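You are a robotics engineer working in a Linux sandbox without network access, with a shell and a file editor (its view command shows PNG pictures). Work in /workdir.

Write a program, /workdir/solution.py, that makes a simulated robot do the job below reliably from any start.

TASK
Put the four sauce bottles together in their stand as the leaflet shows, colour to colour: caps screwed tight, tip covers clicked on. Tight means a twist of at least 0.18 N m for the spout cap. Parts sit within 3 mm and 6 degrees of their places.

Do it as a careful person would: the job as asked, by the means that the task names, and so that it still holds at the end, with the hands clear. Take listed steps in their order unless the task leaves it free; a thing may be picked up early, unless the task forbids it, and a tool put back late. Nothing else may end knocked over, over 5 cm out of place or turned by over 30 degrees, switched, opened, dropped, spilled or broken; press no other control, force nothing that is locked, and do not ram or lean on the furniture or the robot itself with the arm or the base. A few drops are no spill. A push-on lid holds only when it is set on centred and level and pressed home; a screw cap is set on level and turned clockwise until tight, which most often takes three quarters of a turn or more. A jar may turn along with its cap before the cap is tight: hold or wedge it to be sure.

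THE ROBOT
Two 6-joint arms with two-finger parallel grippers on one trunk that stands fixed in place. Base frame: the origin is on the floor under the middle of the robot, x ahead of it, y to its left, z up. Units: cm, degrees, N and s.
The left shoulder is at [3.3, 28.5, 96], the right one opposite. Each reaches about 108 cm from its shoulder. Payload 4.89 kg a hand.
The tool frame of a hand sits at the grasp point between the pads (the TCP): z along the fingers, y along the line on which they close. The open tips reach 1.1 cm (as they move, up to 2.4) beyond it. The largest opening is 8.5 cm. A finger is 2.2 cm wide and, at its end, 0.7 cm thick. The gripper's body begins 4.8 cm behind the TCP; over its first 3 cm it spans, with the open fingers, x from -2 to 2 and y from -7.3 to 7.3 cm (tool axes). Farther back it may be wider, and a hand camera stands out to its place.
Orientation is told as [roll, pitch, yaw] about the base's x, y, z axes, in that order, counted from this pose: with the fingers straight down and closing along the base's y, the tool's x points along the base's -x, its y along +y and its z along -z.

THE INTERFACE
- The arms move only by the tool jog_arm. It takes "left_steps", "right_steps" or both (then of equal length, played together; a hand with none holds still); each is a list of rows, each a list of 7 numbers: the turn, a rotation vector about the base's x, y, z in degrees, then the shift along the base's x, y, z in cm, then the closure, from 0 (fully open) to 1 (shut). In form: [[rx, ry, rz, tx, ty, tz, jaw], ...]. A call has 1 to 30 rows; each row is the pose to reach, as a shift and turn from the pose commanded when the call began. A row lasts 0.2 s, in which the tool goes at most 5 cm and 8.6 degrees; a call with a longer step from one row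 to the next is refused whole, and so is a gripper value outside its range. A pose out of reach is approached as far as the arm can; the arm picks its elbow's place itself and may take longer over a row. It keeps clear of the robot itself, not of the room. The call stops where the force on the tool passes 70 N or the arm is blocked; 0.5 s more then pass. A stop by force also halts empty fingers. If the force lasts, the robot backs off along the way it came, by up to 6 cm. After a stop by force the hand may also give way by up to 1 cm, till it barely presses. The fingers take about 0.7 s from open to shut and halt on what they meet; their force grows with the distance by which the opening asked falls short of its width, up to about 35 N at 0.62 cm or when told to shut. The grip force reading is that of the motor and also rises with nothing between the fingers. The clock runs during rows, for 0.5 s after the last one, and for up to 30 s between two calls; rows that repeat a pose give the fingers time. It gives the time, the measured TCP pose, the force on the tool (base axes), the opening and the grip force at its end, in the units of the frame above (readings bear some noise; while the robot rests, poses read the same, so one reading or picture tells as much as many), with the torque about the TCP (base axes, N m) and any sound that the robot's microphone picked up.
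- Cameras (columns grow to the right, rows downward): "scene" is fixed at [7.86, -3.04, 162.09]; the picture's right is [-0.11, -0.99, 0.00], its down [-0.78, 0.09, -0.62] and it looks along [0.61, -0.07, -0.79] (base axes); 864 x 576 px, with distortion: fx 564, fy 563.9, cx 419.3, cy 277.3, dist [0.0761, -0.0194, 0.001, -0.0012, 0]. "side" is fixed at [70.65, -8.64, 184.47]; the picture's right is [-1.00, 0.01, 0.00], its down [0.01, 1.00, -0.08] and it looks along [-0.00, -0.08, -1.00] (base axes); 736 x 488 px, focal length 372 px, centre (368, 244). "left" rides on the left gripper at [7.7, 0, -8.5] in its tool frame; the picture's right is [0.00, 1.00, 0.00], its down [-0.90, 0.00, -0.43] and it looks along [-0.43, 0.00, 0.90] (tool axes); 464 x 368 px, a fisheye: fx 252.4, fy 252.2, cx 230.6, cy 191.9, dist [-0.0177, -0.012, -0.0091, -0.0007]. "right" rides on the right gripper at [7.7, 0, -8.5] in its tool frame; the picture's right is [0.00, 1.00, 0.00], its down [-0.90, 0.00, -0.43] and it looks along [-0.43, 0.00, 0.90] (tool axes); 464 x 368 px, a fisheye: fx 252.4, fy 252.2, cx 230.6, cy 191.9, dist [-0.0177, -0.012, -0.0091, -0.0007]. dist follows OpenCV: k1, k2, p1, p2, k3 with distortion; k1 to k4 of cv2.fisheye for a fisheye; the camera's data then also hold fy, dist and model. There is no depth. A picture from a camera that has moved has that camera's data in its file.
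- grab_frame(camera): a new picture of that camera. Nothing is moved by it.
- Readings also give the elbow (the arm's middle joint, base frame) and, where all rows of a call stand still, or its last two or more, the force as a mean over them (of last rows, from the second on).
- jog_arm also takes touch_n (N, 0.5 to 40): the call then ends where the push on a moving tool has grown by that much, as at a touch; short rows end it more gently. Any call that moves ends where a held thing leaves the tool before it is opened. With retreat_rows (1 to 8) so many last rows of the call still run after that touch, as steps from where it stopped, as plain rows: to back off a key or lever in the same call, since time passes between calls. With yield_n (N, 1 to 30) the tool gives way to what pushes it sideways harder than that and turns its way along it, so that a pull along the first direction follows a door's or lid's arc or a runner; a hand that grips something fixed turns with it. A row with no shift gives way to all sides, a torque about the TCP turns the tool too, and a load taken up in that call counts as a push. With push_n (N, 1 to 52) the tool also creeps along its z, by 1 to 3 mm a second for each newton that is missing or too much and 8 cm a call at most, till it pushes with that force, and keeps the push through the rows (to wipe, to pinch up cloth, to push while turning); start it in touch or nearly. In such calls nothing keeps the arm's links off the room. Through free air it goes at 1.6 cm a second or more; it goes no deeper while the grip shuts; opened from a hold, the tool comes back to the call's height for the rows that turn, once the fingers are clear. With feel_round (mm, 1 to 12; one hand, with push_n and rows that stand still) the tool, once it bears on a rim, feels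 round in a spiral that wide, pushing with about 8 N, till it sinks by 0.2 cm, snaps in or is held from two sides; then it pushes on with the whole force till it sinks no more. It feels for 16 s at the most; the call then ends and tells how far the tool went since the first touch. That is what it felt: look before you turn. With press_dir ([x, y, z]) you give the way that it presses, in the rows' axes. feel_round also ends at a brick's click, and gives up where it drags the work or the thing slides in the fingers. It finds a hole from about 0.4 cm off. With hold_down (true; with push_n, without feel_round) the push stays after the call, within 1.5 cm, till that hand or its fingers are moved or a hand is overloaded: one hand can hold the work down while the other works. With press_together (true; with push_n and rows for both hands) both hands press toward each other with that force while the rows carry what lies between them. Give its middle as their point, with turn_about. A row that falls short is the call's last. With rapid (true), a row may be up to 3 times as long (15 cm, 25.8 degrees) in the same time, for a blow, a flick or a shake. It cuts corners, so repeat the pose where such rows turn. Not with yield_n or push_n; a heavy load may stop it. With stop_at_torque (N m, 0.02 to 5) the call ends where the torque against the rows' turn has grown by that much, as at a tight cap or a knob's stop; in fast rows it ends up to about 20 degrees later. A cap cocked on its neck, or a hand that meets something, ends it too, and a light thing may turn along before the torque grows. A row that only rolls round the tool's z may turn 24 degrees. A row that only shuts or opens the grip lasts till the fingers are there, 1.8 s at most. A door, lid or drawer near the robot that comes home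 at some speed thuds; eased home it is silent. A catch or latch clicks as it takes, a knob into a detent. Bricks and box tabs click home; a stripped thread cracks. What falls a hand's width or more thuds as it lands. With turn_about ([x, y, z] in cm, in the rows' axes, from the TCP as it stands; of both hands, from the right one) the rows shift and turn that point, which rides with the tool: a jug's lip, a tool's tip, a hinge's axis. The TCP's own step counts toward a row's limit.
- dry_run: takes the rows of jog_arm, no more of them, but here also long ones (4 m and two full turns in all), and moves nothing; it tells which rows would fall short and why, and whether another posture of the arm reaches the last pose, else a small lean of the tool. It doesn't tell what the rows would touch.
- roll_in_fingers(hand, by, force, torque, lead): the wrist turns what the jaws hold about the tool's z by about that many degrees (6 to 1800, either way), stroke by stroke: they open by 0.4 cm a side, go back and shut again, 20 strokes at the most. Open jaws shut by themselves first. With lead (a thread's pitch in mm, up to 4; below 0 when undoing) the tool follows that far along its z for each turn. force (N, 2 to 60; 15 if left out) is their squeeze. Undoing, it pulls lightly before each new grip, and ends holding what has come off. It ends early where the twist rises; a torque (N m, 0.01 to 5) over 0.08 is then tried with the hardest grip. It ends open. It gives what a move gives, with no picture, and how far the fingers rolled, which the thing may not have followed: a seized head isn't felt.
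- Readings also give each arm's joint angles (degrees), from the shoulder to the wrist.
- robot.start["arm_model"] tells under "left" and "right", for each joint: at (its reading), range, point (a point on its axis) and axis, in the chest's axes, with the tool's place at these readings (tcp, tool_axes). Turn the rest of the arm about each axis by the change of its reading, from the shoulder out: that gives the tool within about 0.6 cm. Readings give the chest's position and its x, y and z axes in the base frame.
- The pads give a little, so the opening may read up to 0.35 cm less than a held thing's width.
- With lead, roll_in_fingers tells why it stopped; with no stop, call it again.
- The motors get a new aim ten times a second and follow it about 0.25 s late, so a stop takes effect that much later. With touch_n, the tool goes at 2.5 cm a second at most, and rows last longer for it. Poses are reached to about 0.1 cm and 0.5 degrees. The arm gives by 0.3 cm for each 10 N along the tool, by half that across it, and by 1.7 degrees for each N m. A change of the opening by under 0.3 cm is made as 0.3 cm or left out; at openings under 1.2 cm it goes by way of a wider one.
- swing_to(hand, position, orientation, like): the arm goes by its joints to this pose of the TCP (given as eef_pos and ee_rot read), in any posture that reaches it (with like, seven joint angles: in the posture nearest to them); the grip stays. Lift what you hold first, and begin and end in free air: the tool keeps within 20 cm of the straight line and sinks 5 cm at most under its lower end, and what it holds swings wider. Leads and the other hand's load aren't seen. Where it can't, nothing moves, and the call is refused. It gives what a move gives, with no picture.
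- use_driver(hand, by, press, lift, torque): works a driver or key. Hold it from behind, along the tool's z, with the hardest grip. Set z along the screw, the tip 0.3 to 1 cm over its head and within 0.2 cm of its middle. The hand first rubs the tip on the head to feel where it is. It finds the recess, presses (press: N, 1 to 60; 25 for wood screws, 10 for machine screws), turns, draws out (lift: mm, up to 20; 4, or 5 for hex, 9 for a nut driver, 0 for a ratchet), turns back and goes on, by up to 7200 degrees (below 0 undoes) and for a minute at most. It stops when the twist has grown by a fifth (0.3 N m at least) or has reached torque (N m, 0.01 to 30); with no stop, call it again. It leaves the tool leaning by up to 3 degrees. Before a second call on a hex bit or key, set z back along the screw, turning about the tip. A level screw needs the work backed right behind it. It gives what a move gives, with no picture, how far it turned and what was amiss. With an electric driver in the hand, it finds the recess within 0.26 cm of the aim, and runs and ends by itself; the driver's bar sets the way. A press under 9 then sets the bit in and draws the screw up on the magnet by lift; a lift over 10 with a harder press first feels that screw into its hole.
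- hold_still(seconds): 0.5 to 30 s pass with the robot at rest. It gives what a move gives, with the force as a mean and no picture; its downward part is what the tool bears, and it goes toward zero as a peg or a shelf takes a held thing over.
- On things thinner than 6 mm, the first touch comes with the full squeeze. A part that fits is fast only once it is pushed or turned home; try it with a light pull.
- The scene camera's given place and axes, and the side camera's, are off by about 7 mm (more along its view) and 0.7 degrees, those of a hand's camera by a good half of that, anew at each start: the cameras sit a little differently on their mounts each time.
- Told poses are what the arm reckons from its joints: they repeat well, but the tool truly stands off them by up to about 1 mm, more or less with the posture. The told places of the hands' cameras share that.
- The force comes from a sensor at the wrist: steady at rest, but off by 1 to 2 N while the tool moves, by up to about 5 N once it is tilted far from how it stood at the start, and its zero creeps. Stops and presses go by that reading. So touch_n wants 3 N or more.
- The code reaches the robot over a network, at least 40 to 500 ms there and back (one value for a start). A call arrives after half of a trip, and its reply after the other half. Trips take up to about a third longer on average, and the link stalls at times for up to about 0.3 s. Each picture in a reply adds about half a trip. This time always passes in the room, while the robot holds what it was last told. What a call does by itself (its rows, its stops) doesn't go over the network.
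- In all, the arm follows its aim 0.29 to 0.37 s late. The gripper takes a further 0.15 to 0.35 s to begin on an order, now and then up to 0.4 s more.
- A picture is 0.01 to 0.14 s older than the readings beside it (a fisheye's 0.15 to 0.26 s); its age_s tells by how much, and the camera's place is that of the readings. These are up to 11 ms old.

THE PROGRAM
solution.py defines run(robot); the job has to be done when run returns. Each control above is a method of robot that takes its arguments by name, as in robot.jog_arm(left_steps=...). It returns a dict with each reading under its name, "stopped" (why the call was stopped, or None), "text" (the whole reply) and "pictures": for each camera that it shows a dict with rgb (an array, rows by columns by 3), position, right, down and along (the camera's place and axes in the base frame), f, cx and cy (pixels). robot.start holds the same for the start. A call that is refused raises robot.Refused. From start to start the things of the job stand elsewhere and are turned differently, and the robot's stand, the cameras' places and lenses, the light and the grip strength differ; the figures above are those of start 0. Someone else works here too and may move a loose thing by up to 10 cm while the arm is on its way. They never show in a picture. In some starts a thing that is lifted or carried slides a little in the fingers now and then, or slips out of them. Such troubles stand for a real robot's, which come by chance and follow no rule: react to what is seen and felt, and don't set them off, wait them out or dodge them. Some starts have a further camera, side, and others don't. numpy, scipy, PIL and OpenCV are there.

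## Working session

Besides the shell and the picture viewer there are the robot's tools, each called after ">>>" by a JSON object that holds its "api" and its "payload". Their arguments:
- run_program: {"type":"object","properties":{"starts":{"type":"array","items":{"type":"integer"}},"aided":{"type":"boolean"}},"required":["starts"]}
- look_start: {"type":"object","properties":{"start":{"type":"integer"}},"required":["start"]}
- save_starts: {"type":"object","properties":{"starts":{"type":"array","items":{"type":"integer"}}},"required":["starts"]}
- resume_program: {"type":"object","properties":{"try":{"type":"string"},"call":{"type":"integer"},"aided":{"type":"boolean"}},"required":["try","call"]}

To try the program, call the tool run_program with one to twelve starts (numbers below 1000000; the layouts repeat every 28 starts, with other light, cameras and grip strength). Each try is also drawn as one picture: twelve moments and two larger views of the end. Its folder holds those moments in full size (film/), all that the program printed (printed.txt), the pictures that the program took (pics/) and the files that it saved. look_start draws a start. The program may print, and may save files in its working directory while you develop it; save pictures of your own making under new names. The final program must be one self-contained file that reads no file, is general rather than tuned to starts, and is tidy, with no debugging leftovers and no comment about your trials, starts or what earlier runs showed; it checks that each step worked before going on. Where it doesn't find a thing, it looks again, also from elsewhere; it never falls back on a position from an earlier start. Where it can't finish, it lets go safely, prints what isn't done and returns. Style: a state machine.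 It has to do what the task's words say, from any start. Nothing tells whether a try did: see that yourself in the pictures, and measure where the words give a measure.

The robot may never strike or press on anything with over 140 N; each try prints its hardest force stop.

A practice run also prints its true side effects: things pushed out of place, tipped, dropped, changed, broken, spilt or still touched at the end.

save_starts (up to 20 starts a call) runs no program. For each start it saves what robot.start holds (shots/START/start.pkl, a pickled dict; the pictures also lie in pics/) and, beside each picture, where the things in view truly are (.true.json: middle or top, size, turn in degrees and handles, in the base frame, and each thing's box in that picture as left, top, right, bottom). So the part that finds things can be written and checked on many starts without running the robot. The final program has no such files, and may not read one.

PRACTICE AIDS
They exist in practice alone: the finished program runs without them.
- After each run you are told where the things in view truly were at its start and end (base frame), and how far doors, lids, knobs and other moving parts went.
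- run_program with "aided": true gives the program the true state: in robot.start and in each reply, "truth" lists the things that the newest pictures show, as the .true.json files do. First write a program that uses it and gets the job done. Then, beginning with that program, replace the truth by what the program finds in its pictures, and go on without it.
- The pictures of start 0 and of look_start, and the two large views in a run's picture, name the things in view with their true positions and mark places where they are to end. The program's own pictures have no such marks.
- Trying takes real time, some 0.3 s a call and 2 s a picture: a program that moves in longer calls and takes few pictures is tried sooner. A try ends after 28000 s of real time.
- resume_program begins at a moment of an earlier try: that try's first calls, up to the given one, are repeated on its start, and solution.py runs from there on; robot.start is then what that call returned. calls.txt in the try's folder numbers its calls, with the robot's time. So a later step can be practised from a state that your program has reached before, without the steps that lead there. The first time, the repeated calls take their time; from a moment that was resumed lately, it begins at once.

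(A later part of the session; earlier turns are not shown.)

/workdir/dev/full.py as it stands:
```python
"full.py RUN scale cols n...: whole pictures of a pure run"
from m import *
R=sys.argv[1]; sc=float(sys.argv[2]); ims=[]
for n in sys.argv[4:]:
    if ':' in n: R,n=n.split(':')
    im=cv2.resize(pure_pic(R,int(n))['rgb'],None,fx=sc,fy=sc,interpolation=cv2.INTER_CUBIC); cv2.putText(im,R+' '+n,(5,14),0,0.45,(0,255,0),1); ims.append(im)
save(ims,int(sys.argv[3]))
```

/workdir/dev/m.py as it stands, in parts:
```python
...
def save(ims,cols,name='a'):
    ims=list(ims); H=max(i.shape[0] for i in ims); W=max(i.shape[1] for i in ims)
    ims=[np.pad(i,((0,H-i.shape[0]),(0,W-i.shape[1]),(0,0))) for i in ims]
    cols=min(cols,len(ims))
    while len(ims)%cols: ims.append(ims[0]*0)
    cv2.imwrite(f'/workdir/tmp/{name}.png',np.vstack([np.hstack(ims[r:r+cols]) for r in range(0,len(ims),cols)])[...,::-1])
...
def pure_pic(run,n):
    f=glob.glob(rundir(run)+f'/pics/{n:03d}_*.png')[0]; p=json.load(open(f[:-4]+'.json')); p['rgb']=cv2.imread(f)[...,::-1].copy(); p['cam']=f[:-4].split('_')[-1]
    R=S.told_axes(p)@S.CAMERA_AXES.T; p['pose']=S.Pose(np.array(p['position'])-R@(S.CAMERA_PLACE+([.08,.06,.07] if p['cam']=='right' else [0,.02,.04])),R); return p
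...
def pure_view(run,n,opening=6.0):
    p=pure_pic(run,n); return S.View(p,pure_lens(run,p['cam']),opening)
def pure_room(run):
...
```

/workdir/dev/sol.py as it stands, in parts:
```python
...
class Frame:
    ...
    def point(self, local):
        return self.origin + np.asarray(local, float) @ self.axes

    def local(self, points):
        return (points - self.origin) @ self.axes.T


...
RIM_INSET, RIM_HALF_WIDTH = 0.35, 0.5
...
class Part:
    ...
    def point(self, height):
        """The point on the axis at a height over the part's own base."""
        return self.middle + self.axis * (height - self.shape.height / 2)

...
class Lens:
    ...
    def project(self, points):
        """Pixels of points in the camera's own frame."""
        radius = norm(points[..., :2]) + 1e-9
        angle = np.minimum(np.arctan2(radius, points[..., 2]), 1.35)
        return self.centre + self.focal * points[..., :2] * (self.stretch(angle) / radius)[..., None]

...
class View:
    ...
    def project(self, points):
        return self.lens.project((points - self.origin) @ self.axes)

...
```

```bash
cd /workdir/dev; ls ../runs/057_start94/pics | grep png | tail -50 | tr '\n' ' '; echo; ls ../runs/057_start96/pics | grep png | sed -n '24,90p' | tr '\n' ' '; cat pics.py
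```

```text
621_right.png 635_right.png 638_right.png 640_right.png 653_right.png 655_right.png 663_right.png 665_right.png 681_right.png 684_right.png 686_right.png 698_right.png 700_right.png 702_right.png 705_right.png 707_right.png 718_left.png 721_left.png 728_right.png 730_right.png 732_right.png 735_right.png 737_right.png 750_right.png 753_right.png 755_right.png 763_right.png 765_right.png 768_right.png 771_right.png 773_right.png 787_right.png 789_right.png 791_right.png 794_right.png 801_right.png 803_right.png 806_right.png 814_right.png 816_right.png 819_right.png 827_right.png 829_right.png 832_right.png 840_right.png 842_right.png 845_right.png 852_right.png 854_right.png 856_right.png 
100_right.png 103_right.png 110_right.png 117_right.png 120_right.png 123_right.png 129_right.png 141_right.png 143_right.png 145_right.png 150_right.png 154_right.png 167_right.png 169_right.png 173_right.png 175_right.png 182_right.png 188_right.png 192_right.png 196_left.png 199_left.png 201_left.png 206_right.png 208_right.png 211_right.png 213_right.png 216_right.png 220_right.png 222_right.png 228_right.png 242_right.png 245_right.png 248_right.png 250_right.png 258_right.png 270_right.png 273_right.png 275_right.png 277_right.png 287_right.png 290_right.png 292_right.png 299_right.png 303_right.png 305_right.png 313_right.png 316_right.png 321_right.png 323_right.png 327_right.png 330_right.png 333_right.png 342_right.png 345_right.png 348_right.png 355_right.png 358_right.png 361_right.png 367_right.png 369_right.png 374_right.png 382_right.png 384_right.png 387_right.png 392_right.png 399_right.png 401_right.png "pics.py run lo hi [scale cols]: contact sheet of a pure run's pictures"
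from m import *
run=sys.argv[1]; lo,hi=int(sys.argv[2]),int(sys.argv[3]); sc=float(sys.argv[4]) if len(sys.argv)>4 else .7; cols=int(sys.argv[5]) if len(sys.argv)>5 else 10
ims=[]
for f in sorted(glob.glob(rundir(run)+'/pics/*.png')):
    n=int(os.path.basename(f).split('_')[0])
    if lo<=n<=hi:
        im=cv2.resize(cv2.imread(f)[80:300,130:330,::-1],None,fx=sc,fy=sc,interpolation=cv2.INTER_AREA if sc<1 else cv2.INTER_CUBIC); cv2.putText(im,str(n),(3,12),0,.45,(255,0,255),1); ims.append(im)
save(ims,cols); print(len(ims))
```

```bash
cd /workdir/dev; ./py full.py 057_start94 0.85 4 686 698 700 705 707 718 721 730 732 735 737 794 806 819 845 856; cp ../tmp/a.png ../tmp/b.png; ./py full.py 057_start96 0.7 5 150 154 167 169 173 175 182 188 192 206 208 211 213 216 220 222 228 242 245 248 250 258 270 273 275 277 287 290 292 299
```

```text
(no output)
```

View /workdir/tmp/b.png

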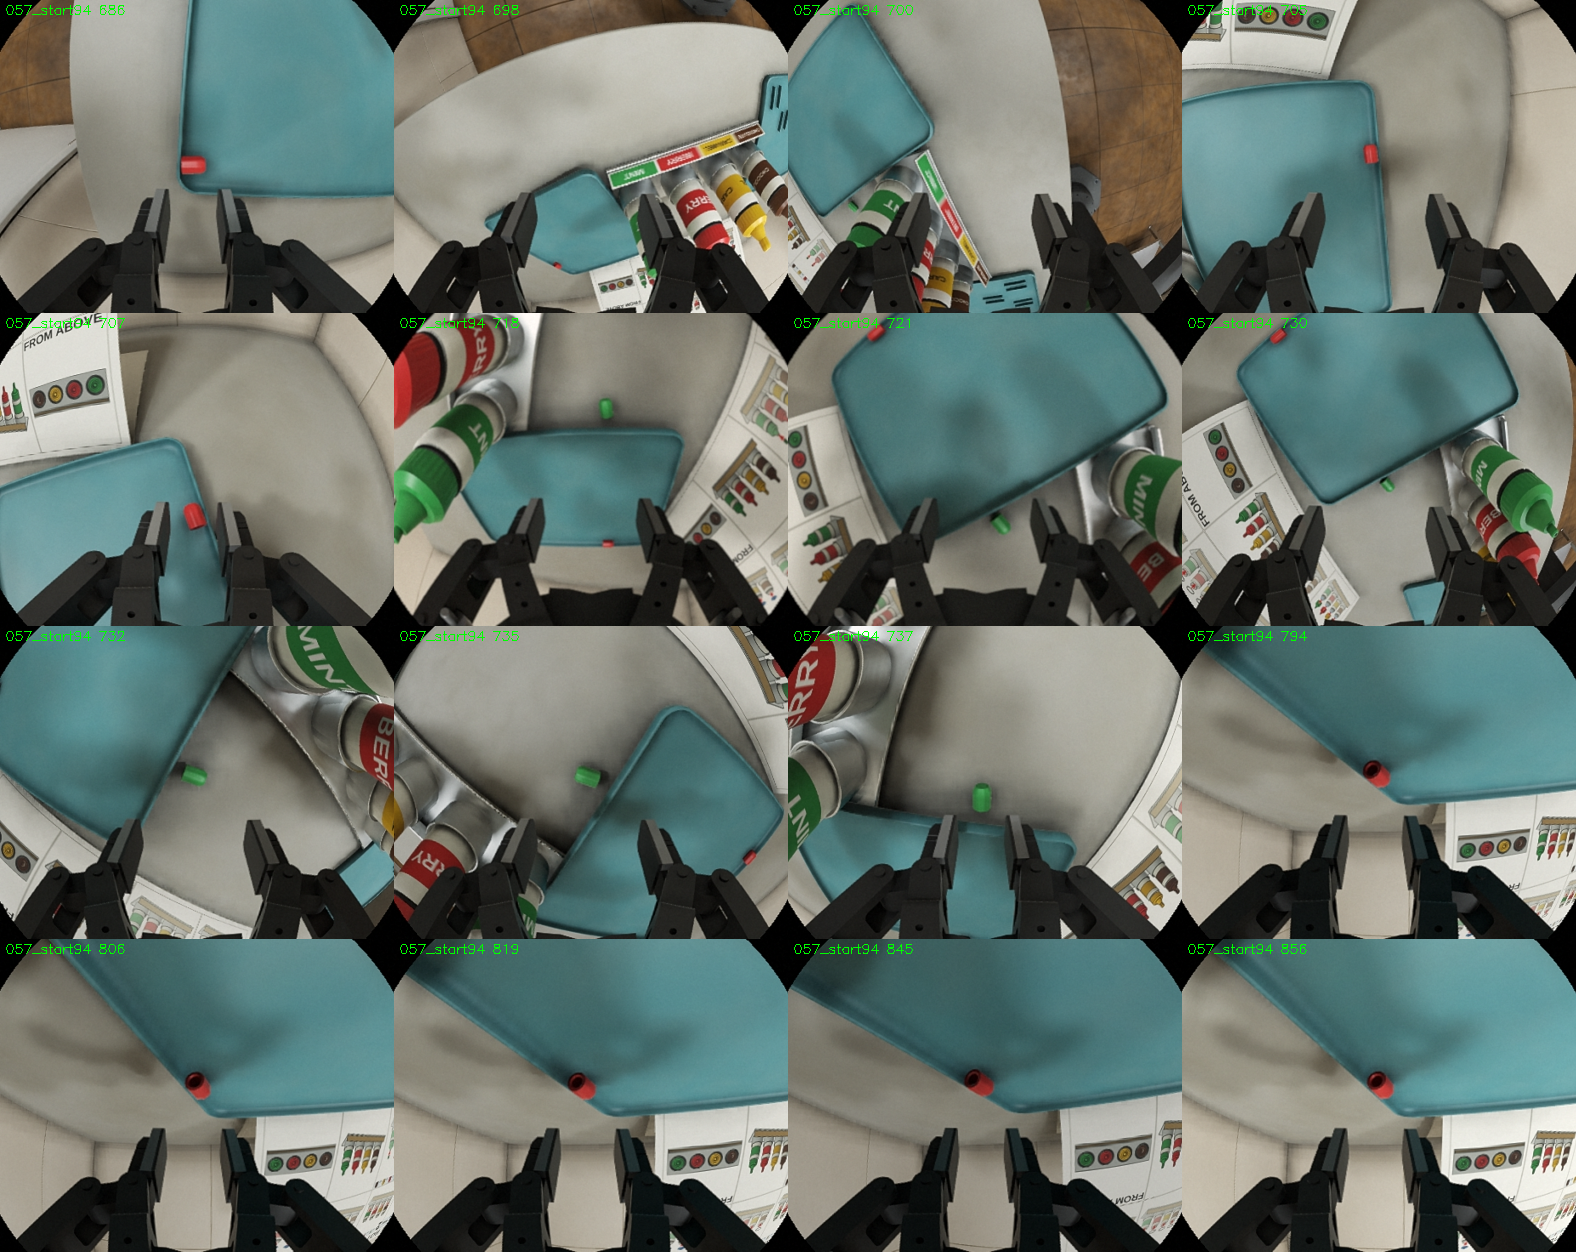

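View /workdir/tmp/a.png

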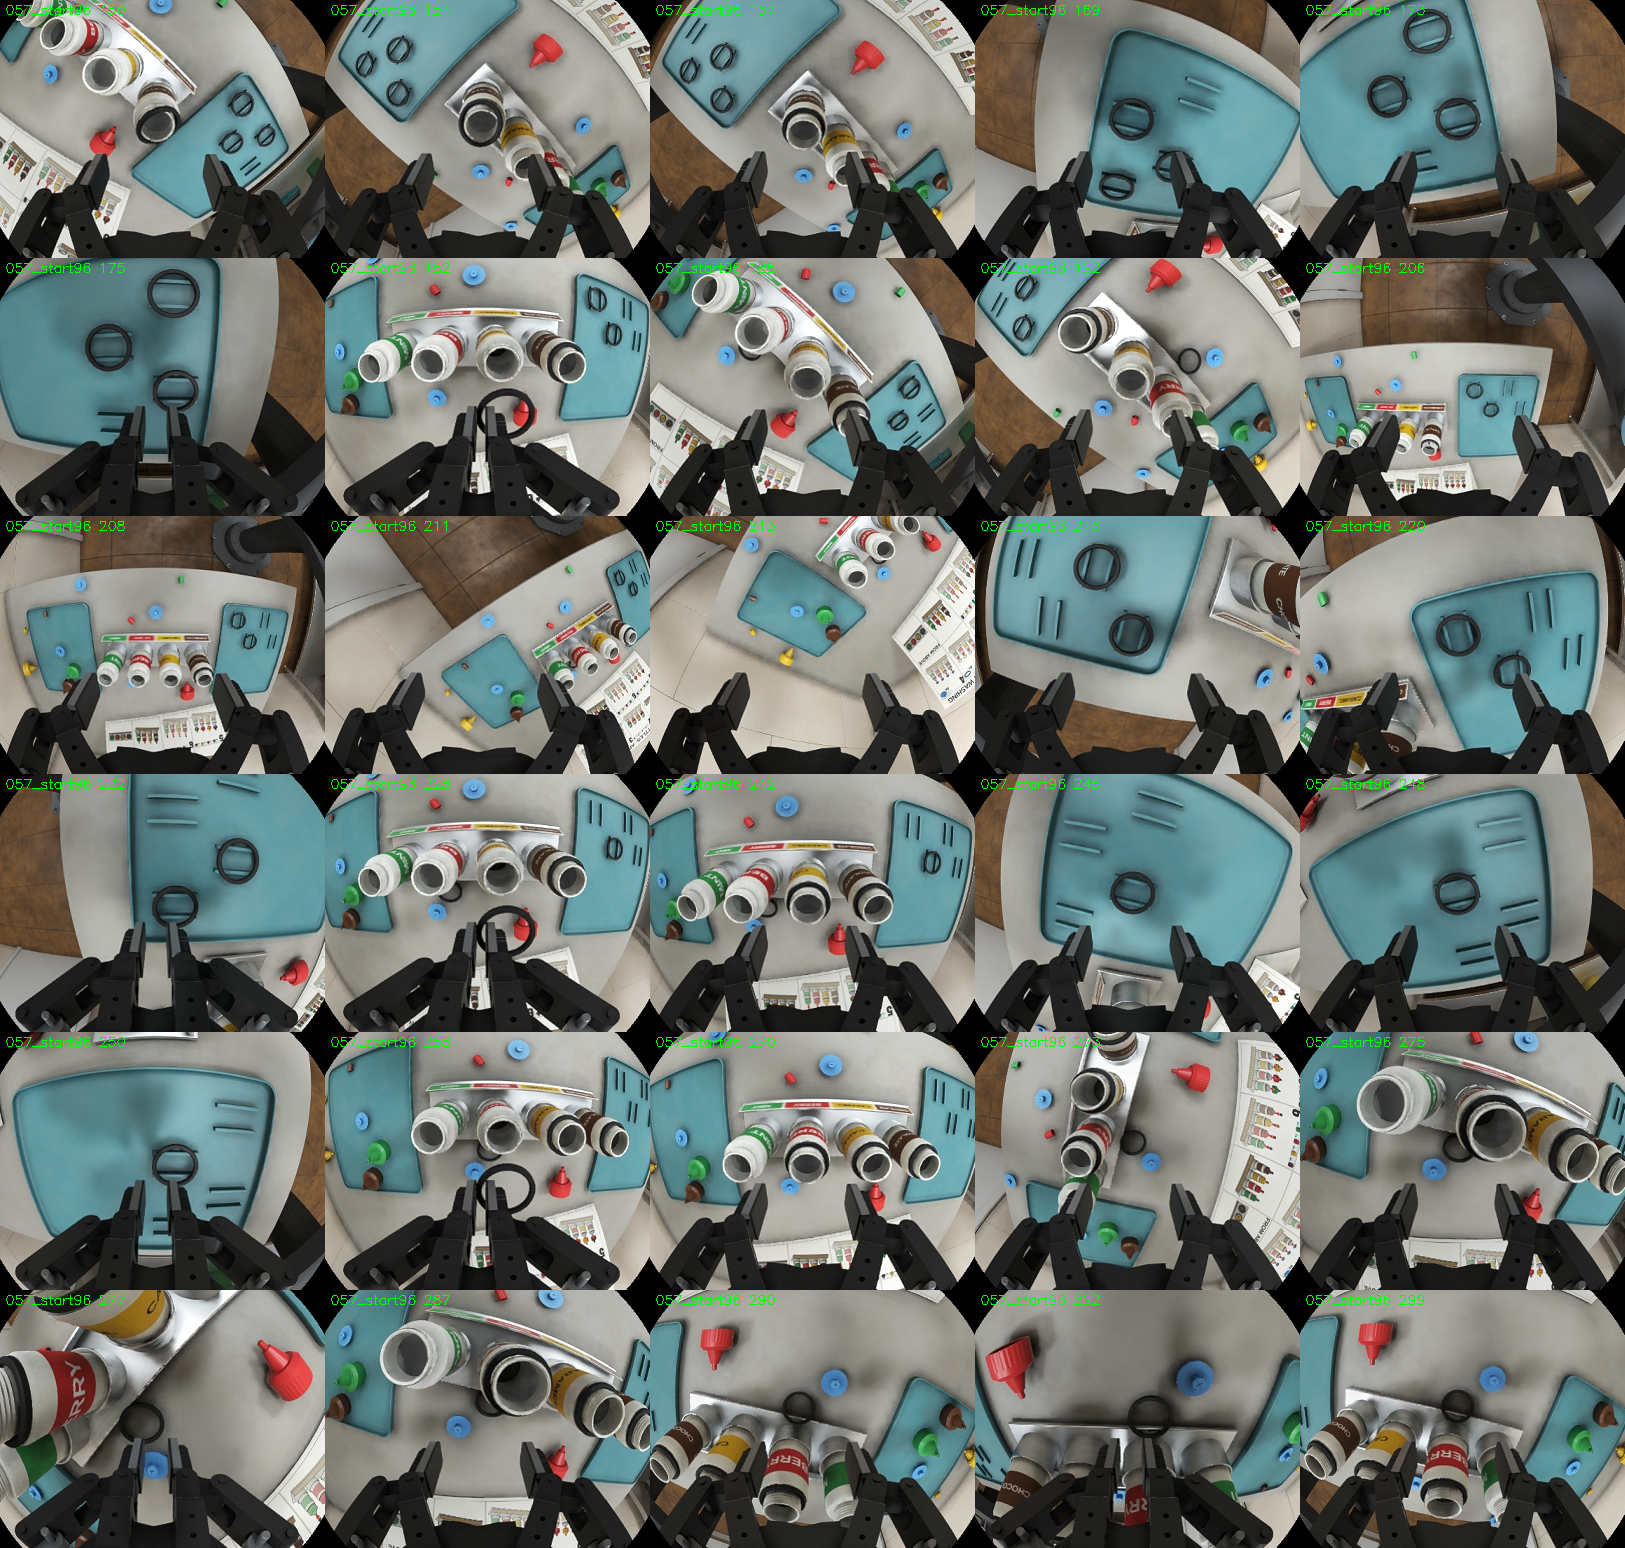

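```bash
cd /workdir/dev; cat src/4_survey.py | sed -n 1,221p
```

```text
# ------------------------------------------------------------- finding things by their edges

def edge(start, end, step, count=24):
    """A pattern of point pairs along a line: the first of each is brighter and lies a step off it."""
    points = np.linspace(start, end, count)
    return np.array([points + step, points - step])


def ring(bright, dark, count=32):
    """A pattern of point pairs on two circles."""
    ways = np.array([heading(360 * n / count) for n in range(count)])
    return np.array([ways * bright, ways * dark])


def contrast(views, pairs, layer="light", limit=9.0):
    """The mean step between the paired points of patterns (..., 2, count, 3)."""
    total = seen = 0
    for view in views:
        pixels = view.project(pairs)
        shown = view.under(view.open, pixels).all(-2)
        values = sample(getattr(view, layer), pixels)
        total = total + (np.clip(values[..., 0, :] - values[..., 1, :], -limit, limit) * shown).sum(-1)
        seen = seen + shown.sum(-1)
    return total / np.maximum(seen, 0.6 * pairs.shape[-2])


def search(pattern, score, frame, ranges, rounds=2):
    """The frame, shifted and turned within ranges of (half, step) for u, v and yaw, where a pattern scores best."""
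    halves, steps = np.array(ranges, float).T
    best = np.zeros(3)
    for _ in range(rounds + 1):
        trials = best + grid(*map(span, halves, steps))
        shape = (-1,) + (1,) * (pattern.ndim - 1)
        flat = (pattern[..., 0] + 1j * pattern[..., 1]) * np.exp(1j * np.radians(trials[:, 2])).reshape(shape)
        flat += (trials[:, 0] + 1j * trials[:, 1]).reshape(shape)
        scores = score(frame.point(np.stack(np.broadcast_arrays(flat.real, flat.imag, pattern[..., 2]), -1)))
        best = trials[scores.argmax()]
        halves, steps = np.minimum(halves, steps), steps / 3
    return Frame(frame.point([*best[:2], 0]), frame.yaw + best[2]), scores.max()


FIXED = (0, 1)
LABEL_UPWARD = np.array([0, sin(radians(LABEL_LEAN)), cos(radians(LABEL_LEAN))])
LABEL_SPOTS = STAND_LABELS[:, None] + np.array([[u, 0, 0] + LABEL_UPWARD * w
                                                 for u in np.linspace(-2.8, 2.8, 5) for w in (-0.6, 0.6)])


def label_cover(views, spots):
    """For the spots (..., 4, count, 3) of the stand's labels: how well each colour covers each label."""
    cover = []
    for colour in SAUCES:
        shares = [view.under(view.tints[colour], view.project(spots)).mean(-1) for view in views]
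        cover.append(np.sort(shares, 0)[-2:].mean(0))
    return np.stack(cover, -1)


def find_stand(views, order=None):
    """The stand's frame and the order of its colours, from the row of labels; None if it is not in view."""
    orders = np.array([[SAUCES.index(name) for name in order]] if order else list(permutations(range(4))))
    pitch, guesses = STAND_LABELS[1, 0] - STAND_LABELS[0, 0], []
    for view in views:
        spots = [(colour, view.on_level(blob.ray, TABLE_TOP + STAND_LABELS[0, 2]))
                 for colour in SAUCES for blob in view.blobs(colour)]
        for (first, a), (second, b) in combinations(spots, 2):
            if first != second and abs(norm(a - b) - pitch) < 1.0:
                yaw = azimuth_of(b - a if np.cross(b - a, a)[2] > 0 else a - b)
                between = Frame(at_height((a + b) / 2, TABLE_TOP), yaw)
                guesses += [Frame(between.point([n * pitch, -STAND_LABELS[0, 1], 0]), yaw) for n in (-1, 0, 1)]
    if not guesses:
        return None

    def score(spots):
        return label_cover(views, spots)[..., range(4), orders].mean(-1).max(-1)

    guess = guesses[score(np.array([frame.point(LABEL_SPOTS) for frame in guesses])).argmax()]
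    stand = search(LABEL_SPOTS, score, guess, [(0.9, 0.3), (0.9, 0.3), (4, 2)], rounds=0)[0]
    cover = label_cover(views, stand.point(LABEL_SPOTS))[range(4), orders]
    best = cover.sum(1).argmax()
    if (np.sort(cover[best])[:2] < (0 if order else 0.35, 0.55)).any():
        return None
    return refine_stand(views, stand), [SAUCES[n] for n in orders[best]]


def refine_stand(views, stand):
    """The stand's frame, to a fraction of a pixel, from the borders of its labels."""
    gap = 1.3 * min(view.scale(stand.origin) for view in views)
    borders = []
    for label, side in product(STAND_LABELS, (1, -1)):
        long_side = label + side * LABEL_HALF[1] * LABEL_UPWARD + [[-2.8, 0, 0], [2.8, 0, 0]]
        short_side = label + [side * LABEL_HALF[0], 0, 0] + np.outer((-0.5, 0.5), LABEL_UPWARD)
        borders += [edge(*long_side, -side * gap * unit([0, 1, 0.4]), 5), edge(*short_side, [-side * gap, 0, 0], 3)]
    return search(np.concatenate(borders, 1), lambda pairs: contrast(views, pairs, "chroma"), stand,
                  [(3.0, 0.15), (0.6, 0.15), (1.5, 0.75)])[0]


def find_table(views, stand):
    """The table's frame, at its front left corner, and its width up to the wall."""
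    def score(pairs):
        return contrast(views, pairs, limit=0.5)

    front = search(edge([-35, 0, 0], [35, 0, 0], [0, 0.5, 0]), score, Frame(stand.point([0, -22, 0]), stand.yaw),
                   [FIXED, (14, 0.5), (30, 1.0)], rounds=1)[0]
    table = search(edge([0, 2, 0], [0, 45, 0], [0.5, 0, 0]), score, Frame(front.point([-44, 0, 0]), front.yaw),
                   [(16, 0.4), FIXED, FIXED], rounds=1)[0]
    seam = np.concatenate([edge([side, 1, 0], [side, 60, 0], [side, 0, 0], 60) for side in (0.6, -0.6)], 1)
    wall = search(seam, lambda pairs: contrast(views, pairs, limit=0.1), Frame(table.point([97, 0, 0]), table.yaw),
                  [(7, 0.25), FIXED, FIXED], rounds=1)[0]
    return table, table.local(wall.origin)[0]


def find_leaflet(views, table, width):
    """The frame at the middle of the leaflet's lower edge."""
    def score(pairs):
        return contrast(views, pairs, limit=0.25)

    half, upward = LEAFLET_WIDTH / 2, np.array([0, sin(radians(LEAFLET_LEAN)), cos(radians(LEAFLET_LEAN))])
    foot = edge([-15, 0, 0], [15, 0, 0], [0, 0.35, 0], 20)
    sides = [edge([side * half, 0, 0] + upward, [side * half, 0, 0] + 10 * upward, [-side * 0.35, 0, 0], 8)
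             for side in (1, -1)]
    leaflet = Frame(table.point([width / 2 - 4, 47, 0]), table.yaw)
    leaflet = search(foot, score, leaflet, [FIXED, (11, 0.35), (21, 1.5)], rounds=1)[0]
    return search(np.concatenate([foot] + sides, 1), score, leaflet, [(16, 0.35), FIXED, FIXED], rounds=1)[0]


MAP_STEP = 0.2


def table_map(room, z):
    """A lattice of points over the table, as rows and columns."""
    columns, rows = np.meshgrid(np.arange(0, room.table_width, MAP_STEP), np.arange(0, TABLE_DEPTH, MAP_STEP))
    return room.table.point(np.dstack([columns, rows, np.full_like(rows, z - TABLE_TOP)]))


def find_trays(views, room):
    spots = table_map(room, TRAY_RIM)
    teal = sum(view.shows(spots, "teal").astype(int) for view in views)
    seen = sum(view.shows(spots).astype(int) for view in views)
    mask = morph(teal > 0.5 * seen, cv2.MORPH_OPEN, 5).astype(np.uint8)
    trays = []
    for contour in cv2.findContours(mask, cv2.RETR_EXTERNAL, cv2.CHAIN_APPROX_SIMPLE)[0]:
        middle, size, yaw = cv2.minAreaRect(contour)
        if min(size) * MAP_STEP > 12:
            frame = Frame(room.table.point([*np.multiply(middle, MAP_STEP), 0]), room.table.yaw + yaw)
            trays.append((frame, np.multiply(size, MAP_STEP / 2)))
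    return trays


def ring_map(view, spots, bright, dark):
    """For each spot of a lattice: how much brighter than a dark circle the bright circles are, all round."""
    pixels = view.project(spots)
    light, reach = sample(view.light, pixels), round(max(*bright, dark) / MAP_STEP) + 1
    steps = []
    for radius in bright:
        for sector in np.split(ring(radius, dark, 36), 6, axis=1):
            kernel = np.zeros((2 * reach + 1, 2 * reach + 1), np.float32)
            for circle, sign in zip((sector[..., :2] / MAP_STEP).round().astype(int) + reach, (1, -1)):
                np.add.at(kernel, tuple(circle.T), sign / len(circle))
            steps.append(cv2.filter2D(light, -1, kernel))
    shown = morph(view.under(view.open, pixels), cv2.MORPH_ERODE, 2 * reach - 3)
    return np.sort(steps, 0)[1] * shown


def peaks(scores, spots, least, apart):
    """The spots with the highest scores, best first."""
    found, scores = [], scores.copy()
    while scores.max() > least and len(found) < 25:
        found.append(spots[np.unravel_index(scores.argmax(), scores.shape)])
        scores[norm(spots - found[-1]) < apart] = 0
    return found


def find_seals(views, room):
    """Dark rings that lie on the ribs, the trays or the table."""
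    found = []
    for floor in (RIB_TOP, TABLE_TOP + 0.3):
        spots = table_map(room, floor + SEAL_CORD)
        scores = np.sort([ring_map(view, spots, (1.2, 2.9), SEAL_RADIUS) for view in views], 0)[-2:].mean(0)
        for spot in peaks(scores * (room.to_stand(spots) > 1.5), spots, 0.17, 3.5):
            if all(norm(spot - seal.middle) > 3.5 for seal in found):
                found.append(Part("seal", "black", spot))
    return found


def bottle_wall(view, foot, heights):
    """Pixels of the side of a standing bottle that faces a camera, a row for each height; None if not in view."""
    facing = unit((view.origin - foot) * FLAT)
    rim = np.array([foot + BOTTLE_RADIUS * facing @ turn(UP * angle) for angle in span(56, 14)])
    pixels = view.project(np.array([rim + UP * height for height in heights]))
    steep = angle_between(view.origin - foot - UP * LABEL_BAND[1], UP) < 10
    return None if steep or not view.under(view.open, pixels).all() else pixels


def label_evidence(views, foot):
    """How much darker than its body the label of a bottle that stands here is, and how well each colour covers it."""
    steps, covers = [], [np.zeros(4)]
    for view in views:
        pixels = bottle_wall(view, foot, (LABEL_BAND[0] + 0.8, LABEL_BAND[1] - 0.8, 3.0, 4.2, 11.0))
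        if pixels is not None:
            pale = np.log(sample(view.rgb.min(-1), pixels) + 12).mean(1)
            steps.append(np.clip(min(pale[2:4].mean(), pale[4]) - pale[:2].mean(), 0, 0.4))
            covers.append([view.under(view.colours[colour], pixels[:2]).mean() for colour in SAUCES])
    return sum(steps) / max(len(steps), 2), np.sort(covers, 0)[-2:].mean(0)


def find_bottles(views, room):
    """Bottles that stand outside the stand: a dark mouth in a white ring, with a label below."""
    feet = table_map(room, TABLE_TOP)
    feet[..., 2] = room.floor_under(feet)
    rings = np.array([ring_map(view, feet + UP * BOTTLE_HEIGHT, (NECK_RADIUS,), 1.15) for view in views])
    scores = rings.clip(0, 0.3).sum(0) / np.maximum((rings != 0).sum(0), 2.5) * (room.to_stand(feet) > 2)
    likely = []
    for foot in peaks(scores, feet, 0.04, 2.5):
        step, cover = label_evidence(views, foot)
        likely.append((scores[norm(feet - foot) == 0][0] * step * 10 * (cover + 0.1), foot))
    if not likely:
        return []
    fitness = np.array([fitness for fitness, _ in likely])
    return [Part("bottle", SAUCES[colour], likely[n][1] + UP * BOTTLE_HEIGHT / 2)
            for n, colour in zip(*linear_sum_assignment(np.sqrt(fitness), maximize=True)) if fitness[n, colour] > 0.02]
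```

```bash
cd /workdir/dev; sed -n 1,305p src/5_fits.py
```

```text
# ----------------------------------------------------------- finding things by their colours

# For each kind: the tilts at which it comes to rest (with a cost for the rare ones), the height of the
# middle of its outline over its base, and the least and the most area of that outline.
RESTS = {"bottle": {0: 0, 90: 0}, "valve": {0: 0, 143: 3, 180: 6}, "cap": {0: 0, 90: 0, 121: 0},
         "cover": {90: 0, 0: 0, 180: 0.5}}
BULK = {"bottle": 7.7, "seal": 0.25, "valve": 0.7, "cap": 1.8, "head": 2.3, "cover": 0.9}
AREAS = {"bottle": (12.0, 27.0), "valve": (3.5, 14.0), "cap": (9.0, 25.0), "cover": (1.2, 4.5)}
LEAST_COVERAGE = {"valve": 0.88, "cap": 0.7, "cover": 0.15}
LYING_HEIGHT = {"bottle": 3.8, "valve": 0.8, "cap": 2.0, "cover": 0.7}

Fit = namedtuple("Fit", "part cost error")
LOOSEST_FIT = 1.8  # the mean distance in pixels between a part's outline and its edges in the picture
UNLIKELY = 6.0  # the cost of taking it that a part leans on a rim, or has slid in the fingers
INNER_WEIGHT = 0.4  # what a colour's border counts inside an outline, where gloss and shade may have eaten into it
LEAST_TILT = 7.0  # the least tilt that can be told from noise


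def sightings(view, room, kind, colour):
    """Spots where a picture shows a blob of a part's colour and size that no known tall thing explains."""
    spots = []
    for blob in view.blobs(colour):
        spot = view.on_level(blob.ray, TABLE_TOP + LYING_HEIGHT[kind])
        spot = view.on_level(blob.ray, room.floor_under(spot) + LYING_HEIGHT[kind])
        least, most = AREAS[kind]
        if (least < blob.solid_angle * norm(spot - view.origin) ** 2 < most and blob.wholeness > 0.75
                and room.inside_table(spot) > 0 and not room.hides(view.origin, spot)):
            spots.append(spot)
    return spots


def find_parts(views, room, kind, colour, count):
    """Up to count loose parts of a kind and colour, the ones that are seen best."""
    spots = [(spot, 1 / view.scale(spot)) for view in views for spot in sightings(view, room, kind, colour)]
    found = []
    while spots and len(found) < count:
        places, weights = map(np.array, zip(*spots))
        near = norm(places[:, None] - places) < 1.5
        group = near[(near @ weights).argmax()]
        spot = np.average(places[group], 0, weights[group])
        spots = [entry for entry in spots if norm(entry[0] - spot) > 2.5]
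        if not any(other.colour == colour and other.distance(spot[None])[0] < 0.3 for other in room.parts):
            fit = fit_resting(Part(kind, colour, spot), spot, views, room)
            if fit and fit.error < 1.2:
                found.append(fit.part)
    return found


def outlines(part, spot, views):
    """For each picture that shows a part's colour about a spot: the rays along the border of that colour."""
    sights = []
    reach = (3.4 if part.kind == "bottle" else hypot(part.shape.radius, part.shape.height - BULK[part.kind])) + 0.8
    for view in views:
        way, distance = unit(spot - view.origin), norm(spot - view.origin)
        blobs = [blob for blob in view.blobs(part.colour) if len(blob.border) > 8
                 and (norm(blob.border - way) * distance < reach).mean() > 0.3]
        if blobs:
            blob = max(blobs, key=lambda blob: blob.solid_angle)
            rays = blob.border[norm(blob.border - way) * distance < reach]
            sights.append((view, rays[::len(rays) // 60 + 1]))
    return sights


def adjust(part, sights, expectation, inner_weight=1.0):
    """Shift and tilt a part until its outline runs along the rays, within what is expected of it."""
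    first, second = across(part.axis)

    def trial(change):
        return part.moved(part.middle + change[:3], part.axis + change[3] * first + change[4] * second)

    def misses(candidate):
        pixels = [candidate.miss(view.origin, rays) / view.scale(part.middle) for view, rays in sights]
        return [np.maximum(miss, miss * inner_weight) for miss in pixels]

    def errors(change):
        candidate = trial(change - 1)
        weighted = [np.sign(miss) * np.sqrt(np.log1p(2 * miss ** 2) * 25 / max(len(miss), 25))
                    for miss in misses(candidate)]
        return np.concatenate(weighted + [expectation(candidate)])

    result = least_squares(errors, np.ones(5), diff_step=3e-3, max_nfev=20, ftol=1e-3,
                           x_scale=[1, 1, 1, 0.4, 0.4])
    fitted = trial(result.x - 1)
    return Fit(fitted, result.cost, np.minimum(np.abs(np.concatenate(misses(fitted))), 4).mean())


def snap(part, views, expectation):
    """Fit a part to the edges next to its outline; None if the outline is not in view."""
    fit = None
    for reach in (4, 3):
        edges = [(view, view.blob(border, reach).border) for view in views for border in borders(view.silhouette(part))]
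        edges = [(view, rays[::len(rays) // 80 + 1]) for view, rays in edges if len(rays) > 8]
        if edges:
            fit = adjust(part, edges, expectation)
            part = fit.part
    return fit


def match(part, sights, expectation):
    """Fit a part to the border of its colour, and then to the edges next to it."""
    rough = adjust(part, sights, expectation, INNER_WEIGHT)
    fine = part.kind != "bottle" and snap(rough.part, [view for view, _ in sights], expectation) or rough
    return Fit(fine.part, fine.cost + rough.cost, max(fine.error, rough.error))


def close_to(part, shift, tilt, axes=np.eye(3), cost=0.0):
    """The expectation that a part keeps its pose, give or take shifts and tilts along some axes."""
    return lambda candidate: np.r_[(candidate.middle - part.middle) @ axes / shift,
                                   (candidate.axis - part.axis) @ axes / np.radians(tilt), sqrt(2 * cost)]


def coverage(part, views):
    """The share of a part's silhouette that shows its colour."""
    inside = [view.tints[part.colour][(view.silhouette(part) > 0) & view.open] for view in views]
    return sum(pixels.sum() for pixels in inside) / max(sum(map(len, inside)), 1)


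def confirm(part, views, expectation):
    """A part whose colour is washed out or runs into that of others, by its edges alone; None if they do not fit."""
    fit = snap(part, views, expectation)
    return fit.part if fit and fit.error < LOOSEST_FIT else None


def slit_depth(valve, view):
    """How clearly a picture shows a dark spot on the top of a valve."""
    pixel = view.scale(valve.top)
    smooth = cv2.GaussianBlur(view.light, (0, 0), 0.12 / pixel)
    xx, yy, xy = (cv2.Sobel(smooth, -1, *orders) for orders in ((2, 0), (0, 2), (1, 1)))
    dip = ((xx + yy) / 2 - np.hypot((xx - yy) / 2, xy)) * (0.6 / pixel) ** 2
    return sample(dip, view.project(valve.top) + grid(span(0.3, 0.05), span(0.3, 0.05)) / pixel).max()


def shows_bore(view, end, axis):
    """Whether a picture shows a dark hole, with a brighter rim all round, in one end of a cover."""
    rims = ring(0.42, 0.22, 24) + grid(span(0.15, 0.05), span(0.15, 0.05), [0])[:, None, None]
    sectors = np.split(end + rims @ np.array([*across(axis), axis]), 6, axis=2)
    return np.min([contrast([view], sector) for sector in sectors], 0).max() > 0.24


def foot_edges(bottle, view):
    """How clearly a picture shows the two sides of a bottle near its foot."""
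    aside, foot = unit(np.cross(bottle.axis, bottle.middle - view.origin)), [bottle.point(0.5), bottle.point(3.7)]
    sides = np.array([edge(*(foot + BOTTLE_RADIUS * way), 0.3 * way) for way in (aside, -aside)])
    return np.abs(contrast([view], sides, limit=0.3)).sum()


def doubt(part, views):
    """A cost for a pose that the outline cannot tell from another, by the marks on the part's ends."""
    cost = 0.0
    for view in views:
        slant = angle_between(view.origin - part.middle, part.axis)
        if part.kind == "bottle":
            cost -= 40 * foot_edges(part, view) * (abs(slant - 90) < 50)
        elif view.scale(part.top) > 0.085:
            continue
        elif part.kind == "valve" and slant < 60:
            cost += 4 * (1.7 - min(slit_depth(part, view), 4))
        elif part.kind == "cover" and slant < 50:
            cost += UNLIKELY * shows_bore(view, part.top, part.axis)
        elif part.kind == "cover" and slant > 115:
            cost -= UNLIKELY * shows_bore(view, part.point(0), part.axis)
    return cost


def best_views(part, spot, views, room):
    """The three closest pictures that have a free sight of a part at a spot."""
    return sorted((view for view in views if view.shows(spot) and not room.hides(view.origin, spot, [part])),
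                  key=lambda view: view.scale(spot))[:3]


def fit_resting(part, spot, views, room):
    """The pose of a part that rests on the table or a tray about a spot; None if no picture shows it."""
    views = best_views(part, spot, views, room)
    sights = outlines(part, spot, views)
    if not sights:
        return None
    floor, fits = room.floor_under(spot), []
    centres = (spot, sights[0][0].on_level(sights[0][1].mean(0), floor + LYING_HEIGHT[part.kind]))

    def laid(centre, axis):
        return part.moved(centre + axis * (part.shape.height / 2 - BULK[part.kind]), axis).resting_on(floor)

    for tilt, rarity in RESTS[part.kind].items():
        def at_rest(candidate, tilt=radians(tilt), rarity=rarity):
            axis = sin(tilt) * unit(candidate.axis * FLAT) + cos(tilt) * UP
            return np.r_[(candidate.lowest - floor) / 0.05, (candidate.axis - axis) / 0.02, sqrt(2 * rarity)]

        guesses = [laid(centre, sin(radians(tilt)) * heading(azimuth) + cos(radians(tilt)) * UP)
                   for centre, azimuth in product(centres, range(0, 360, 20) if tilt % 180 else (0,))]
        guesses.sort(key=lambda guess: sum(np.abs(guess.miss(view.origin, rays)).mean() for view, rays in sights))
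        fits.append(match(guesses[0], sights, at_rest))
        first = fits[-1].part
        if tilt == 90:
            for angle in (90, 180, 270) if part.kind == "bottle" else (180,):
                fits.append(match(laid(first.point(BULK[part.kind]), turn(UP * angle) @ first.axis), sights, at_rest))
        elif tilt % 180:
            fits.append(match(next(guess for guess in guesses if guess.axis * FLAT @ first.axis < 0), sights, at_rest))

    def cost(fit):
        return fit.cost + doubt(fit.part, views)

    fits = sorted((fit._replace(part=fit.part.resting_on(floor)) for fit in fits), key=cost)
    if part.kind != "bottle" and room.to_steps(fits[0].part.middle) < part.shape.size:
        fits += [match(fit.part, sights, close_to(fit.part, (1.0, 1.0, 0.3), 15.0, cost=UNLIKELY)) for fit in fits]
    return min(fits, key=cost)


def fit_expected(part, views, *expectations):
    """The pose of a part that meets one of some expectations best; None if no picture shows it about there."""
    sights = outlines(part, part.point(BULK[part.kind]), views)
    if not sights:
        return None
    fit = min((match(part, sights, expectation) for expectation in expectations), key=lambda fit: fit.cost)
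    return fit.part if fit.error < LOOSEST_FIT else None


# Circular edges, each (radius, 1 if it is brighter outside else -1).
MOUTH_EDGES = ((MOUTH_RADIUS, 1),)
FLANGE_EDGES, FLANGE_HEIGHT = ((SHAPES["valve"].radius, -1),), 0.82


def fit_ring(views, centre, edges, reach, layer="light", limit=0.6):
    """The centre of level circular edges, and their contrast."""
    gap = max(0.08, 1.2 * min(view.scale(centre) for view in views))
    pattern = np.concatenate([ring(radius + side * gap, radius - side * gap) for radius, side in edges], 1)
    frame, score = search(pattern, lambda pairs: contrast(views, pairs, layer, limit), Frame(centre, 0),
                          [(reach, gap), (reach, gap), FIXED])
    return frame.origin, score


def cord_contrast(views, middles, axes):
    """For many poses of a seal: how much darker its cord is than what lies on either side of it."""
    first = unit(np.cross(axes, [1, 0, 0]))
    outward = ring(1, 1, 32)[0] @ np.stack([first, np.cross(axes, first), axes], 1)
    cord, total = middles[:, None] + (SEAL_RADIUS - 0.04) * outward, 0
    for view, side in product(views, (1, -1)):
        aside = side * unit(np.cross(np.cross(axes[:, None], outward), cord - view.origin))
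        pairs = np.stack([cord + aside * (SEAL_CORD + gap) for gap in (0.11, -0.11)], 1)
        total = total + contrast([view], pairs, limit=0.6)
    return total / (2 * len(views))


def fit_seal(views, families):
    """The seal that shows best among some families of poses; None if none shows well.

    Each family is a function from changes to middles and axes, the changes' reaches, and the trust in it.
    """
    seal, best = None, 0.2
    for poses, reaches, trust in families:
        found = differential_evolution(lambda changes: -trust * cord_contrast(views, *poses(changes.T)),
                                       np.outer(reaches, (-1, 1)), seed=0, popsize=40, tol=0.002, recombination=0.9,
                                       strategy="randtobest1bin", polish=False, vectorized=True, updating="deferred")
        if -found.fun > best:
            middles, axes = poses(found.x[None])
            seal, best = Part("seal", "black", middles[0], axes[0] * np.sign(axes[0, 2])), -found.fun
    return seal


def poses_near(seal, view, changes):
    """The middles and axes of a seal that is shifted, both level and along the line of sight, and tilted."""
    sight = view.origin - seal.middle
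    middles = seal.middle + changes[:, :3] * FLAT + np.outer(changes[:, 2], sight / sight[2])
    return middles, Rotation.from_rotvec(changes[:, [3, 4, 4]] * FLAT, degrees=True).apply(seal.axis)


def black_lines(view, room):
    """The pixels that show thin black things other than the known seals."""
    lines = cv2.morphologyEx(view.light, cv2.MORPH_BLACKHAT, np.ones((13, 13), np.uint8)) > 0.55
    known = sum((view.silhouette(part) for part in room.parts if part.kind == "seal"), ~view.open)
    return lines & (view.chroma < 0.12) & ~morph(known > 0, cv2.MORPH_DILATE, 5)


def find_stray_seal(views, room):
    """A list of at most one seal that lies, leans or stands anywhere; two pictures must show much of its cord."""
    lines, found = {view: black_lines(view, room) for view in views}, []

    def evidence(seal):
        cord = seal.circles([(SEAL_RADIUS, SEAL_CORD)], 48)[0]
        if min(room.to_things(cord).min(), room.to_ground(cord).min()) < -0.3:
            return 0
        return sorted(view.under(lines[view], view.project(cord)).mean() for view in views)[-2]

    for level in (TABLE_TOP + SEAL_RADIUS, CUP_RIM + SEAL_RADIUS, CUP_FLOOR + BOTTLE_HEIGHT - SEAL_CORD):
        spots = table_map(room, level)
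        density = np.array([cv2.blur(view.under(lines[view], view.project(spots)) * 1.0, (25, 25)) for view in views])
        possible = (room.to_things(spots) > 0.3) & ((level < CUP_RIM) | (room.floor_under(spots) >= CUP_FLOOR))
        for spot in peaks(np.sort(density, 0)[-2:][0] * possible, spots, 0.07, 3.0)[:10]:
            guess, marked = Part("seal", "black", spot), density[:, norm(spots - spot) == 0][:, 0] > 0.05
            seen_in = best_views(guess, spot + UP, compress(views, marked), room)
            if len(seen_in) > 1:
                found.append(fit_seal(seen_in, [(partial(poses_near, guess, seen_in[0]), (1.8, 1.8, 1.8, 90, 90), 1)]))
    return [seal for seal in sorted(filter(None, found), key=evidence)[-1:] if evidence(seal) > 0.42]


def refit_seal(seal, views, room):
    """A loose seal on a bottle, on its ribs or on the ground; it takes two pictures to tell how it leans."""
    sight, stereo = views[0].origin - seal.middle, len(views) > 1

    def poses(changes, floor=None):
        middles, axes = seal.middle + changes[:, :3] * FLAT, unit(changes[:, [2, 3, 3]] * FLAT + UP)
        floor = floor or room.floor_under(middles + SEAL_RADIUS * unit(axes * FLAT))
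        rise = floor + SEAL_CORD + SEAL_RADIUS * norm(axes * FLAT) - seal.middle[2]
        return middles + np.outer(rise, sight / sight[2]), axes
```

```bash
cd /workdir/dev; sed -n 305,325p src/5_fits.py; sed -n 1226,1242p sol.py; cat > /workdir/tmp/c4.py <<'E'
import sys; sys.path.insert(0,'/workdir/dev')
from m import *
from sol import *
np.set_printoptions(precision=2,suppress=True)
run='057_start94'; r=pure_room(run); pickle.dump(r,open('/workdir/tmp/room94.pkl','wb')); T=[]
print([(r.table.local(f.origin),f.yaw-r.table.yaw,h) for f,h in r.trays],[(str(p),p.middle,round(p.tilt)) for p in r.loose if p.kind=='cover'])
for n in (681,684,686,702,705,707,789,791,794,856):
    v=pure_view(run,n,4.45); P=pure_pic(run,n); im=P['rgb'].copy()
    for f,h in r.trays:
        for sx,sy in ((1,0),(-1,0),(0,1),(0,-1)):
            t=np.linspace(-1,1,40); L=np.c_[(sx+abs(sy)*t)*(h[0]-RIM_INSET),(sy+abs(sx)*t)*(h[1]-RIM_INSET),0*t+1.5]
            for x,y in v.project(f.point(L)): cv2.circle(im,(int(round(x)),int(round(y))),1,(255,255,0),-1)
    cv2.putText(im,str(n),(3,12),0,.45,(255,0,255),1); T.append(im)
save(T,4)
E
./py /workdir/tmp/c4.py
```

```text
        return middles + np.outer(rise, sight / sight[2]), axes

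    as_before = [(partial(poses_near, seal, views[0]), (1, 1, 0.6 * stereo, 15 * stereo, 15 * stereo), 0.9)]
    if seal.lowest > CUP_RIM:
        return fit_seal(views, as_before + [(partial(poses, floor=CUP_FLOOR + height), (1, 1, slope, slope), 1.0)
                                            for height, slope in ((SHOULDER, 0.6), (BOTTLE_HEIGHT, 0))])
    flat = [(partial(poses, floor=floor), (1, 1, 0, 0), 1.0) for floor in (RIB_TOP, room.floor_under(seal.middle))]
    return fit_seal(views, as_before + flat + [(poses, (1, 1, 1.2, 1.2), 0.93)] * stereo)


def refit_held_seal(seal, view, tool_axes):
    """A seal that is held by its cord, as it was taken or else turned about that point."""
    lever = tool_axes[:, 1] * SEAL_OFFSET * np.sign((seal.middle - view.origin) @ tool_axes[:, 1])

    def poses(changes):
        turns = Rotation.from_rotvec(changes[:, 3:] @ tool_axes.T[:2], degrees=True)
        return seal.middle - lever + turns.apply(lever) + changes[:, :3] @ tool_axes.T, turns.apply(seal.axis)

    return fit_seal([view], [(poses, (0.6, 0.3, 0, 0, 0), 1.0), (poses, (0.8, 0.04, 0.7, 25, 25), 0.88)])


def refit(part, views, room):
    """A loose part as close pictures show it; None if it is not there."""
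    if part.kind == "seal":
        return refit_seal(part, views, room)
    if part.kind == "bottle" and part.tilt < 10:
        mouth = find_mouth(views, part.top)
        if mouth is not None:
            return part.moved(at_height(mouth, part.middle[2]))
    if part.lowest > CUP_RIM:
        return fit_expected(part, views, close_to(part, 0.5, 12.0))
    fit = fit_resting(part, part.point(BULK[part.kind]), views, room)
    if fit and fit.error < LOOSEST_FIT:
        return fit.part
    seen = confirm(part, views, close_to(part, (0.2, 0.2, 0.05), (6.0, 6.0, 1.0)))
    return seen if seen and coverage(seen, views) > 0.45 else None


[(array([71.66, 24.8 ,  0.  ]), np.float64(88.05851745605469), array([14.94, 11.72])), (array([14.8, 22.6,  0. ]), np.float64(90.0), array([15. , 11.4]))] [('brown cover', array([ 77.63, -43.6 ,  72.66]), 90), ('yellow cover', array([ 77.29, -37.67,  72.66]), 90), ('red cover', array([ 91.24, -48.09,  73.27]), 90), ('green cover', array([ 90.13, -12.04,  72.66]), 90)]
```

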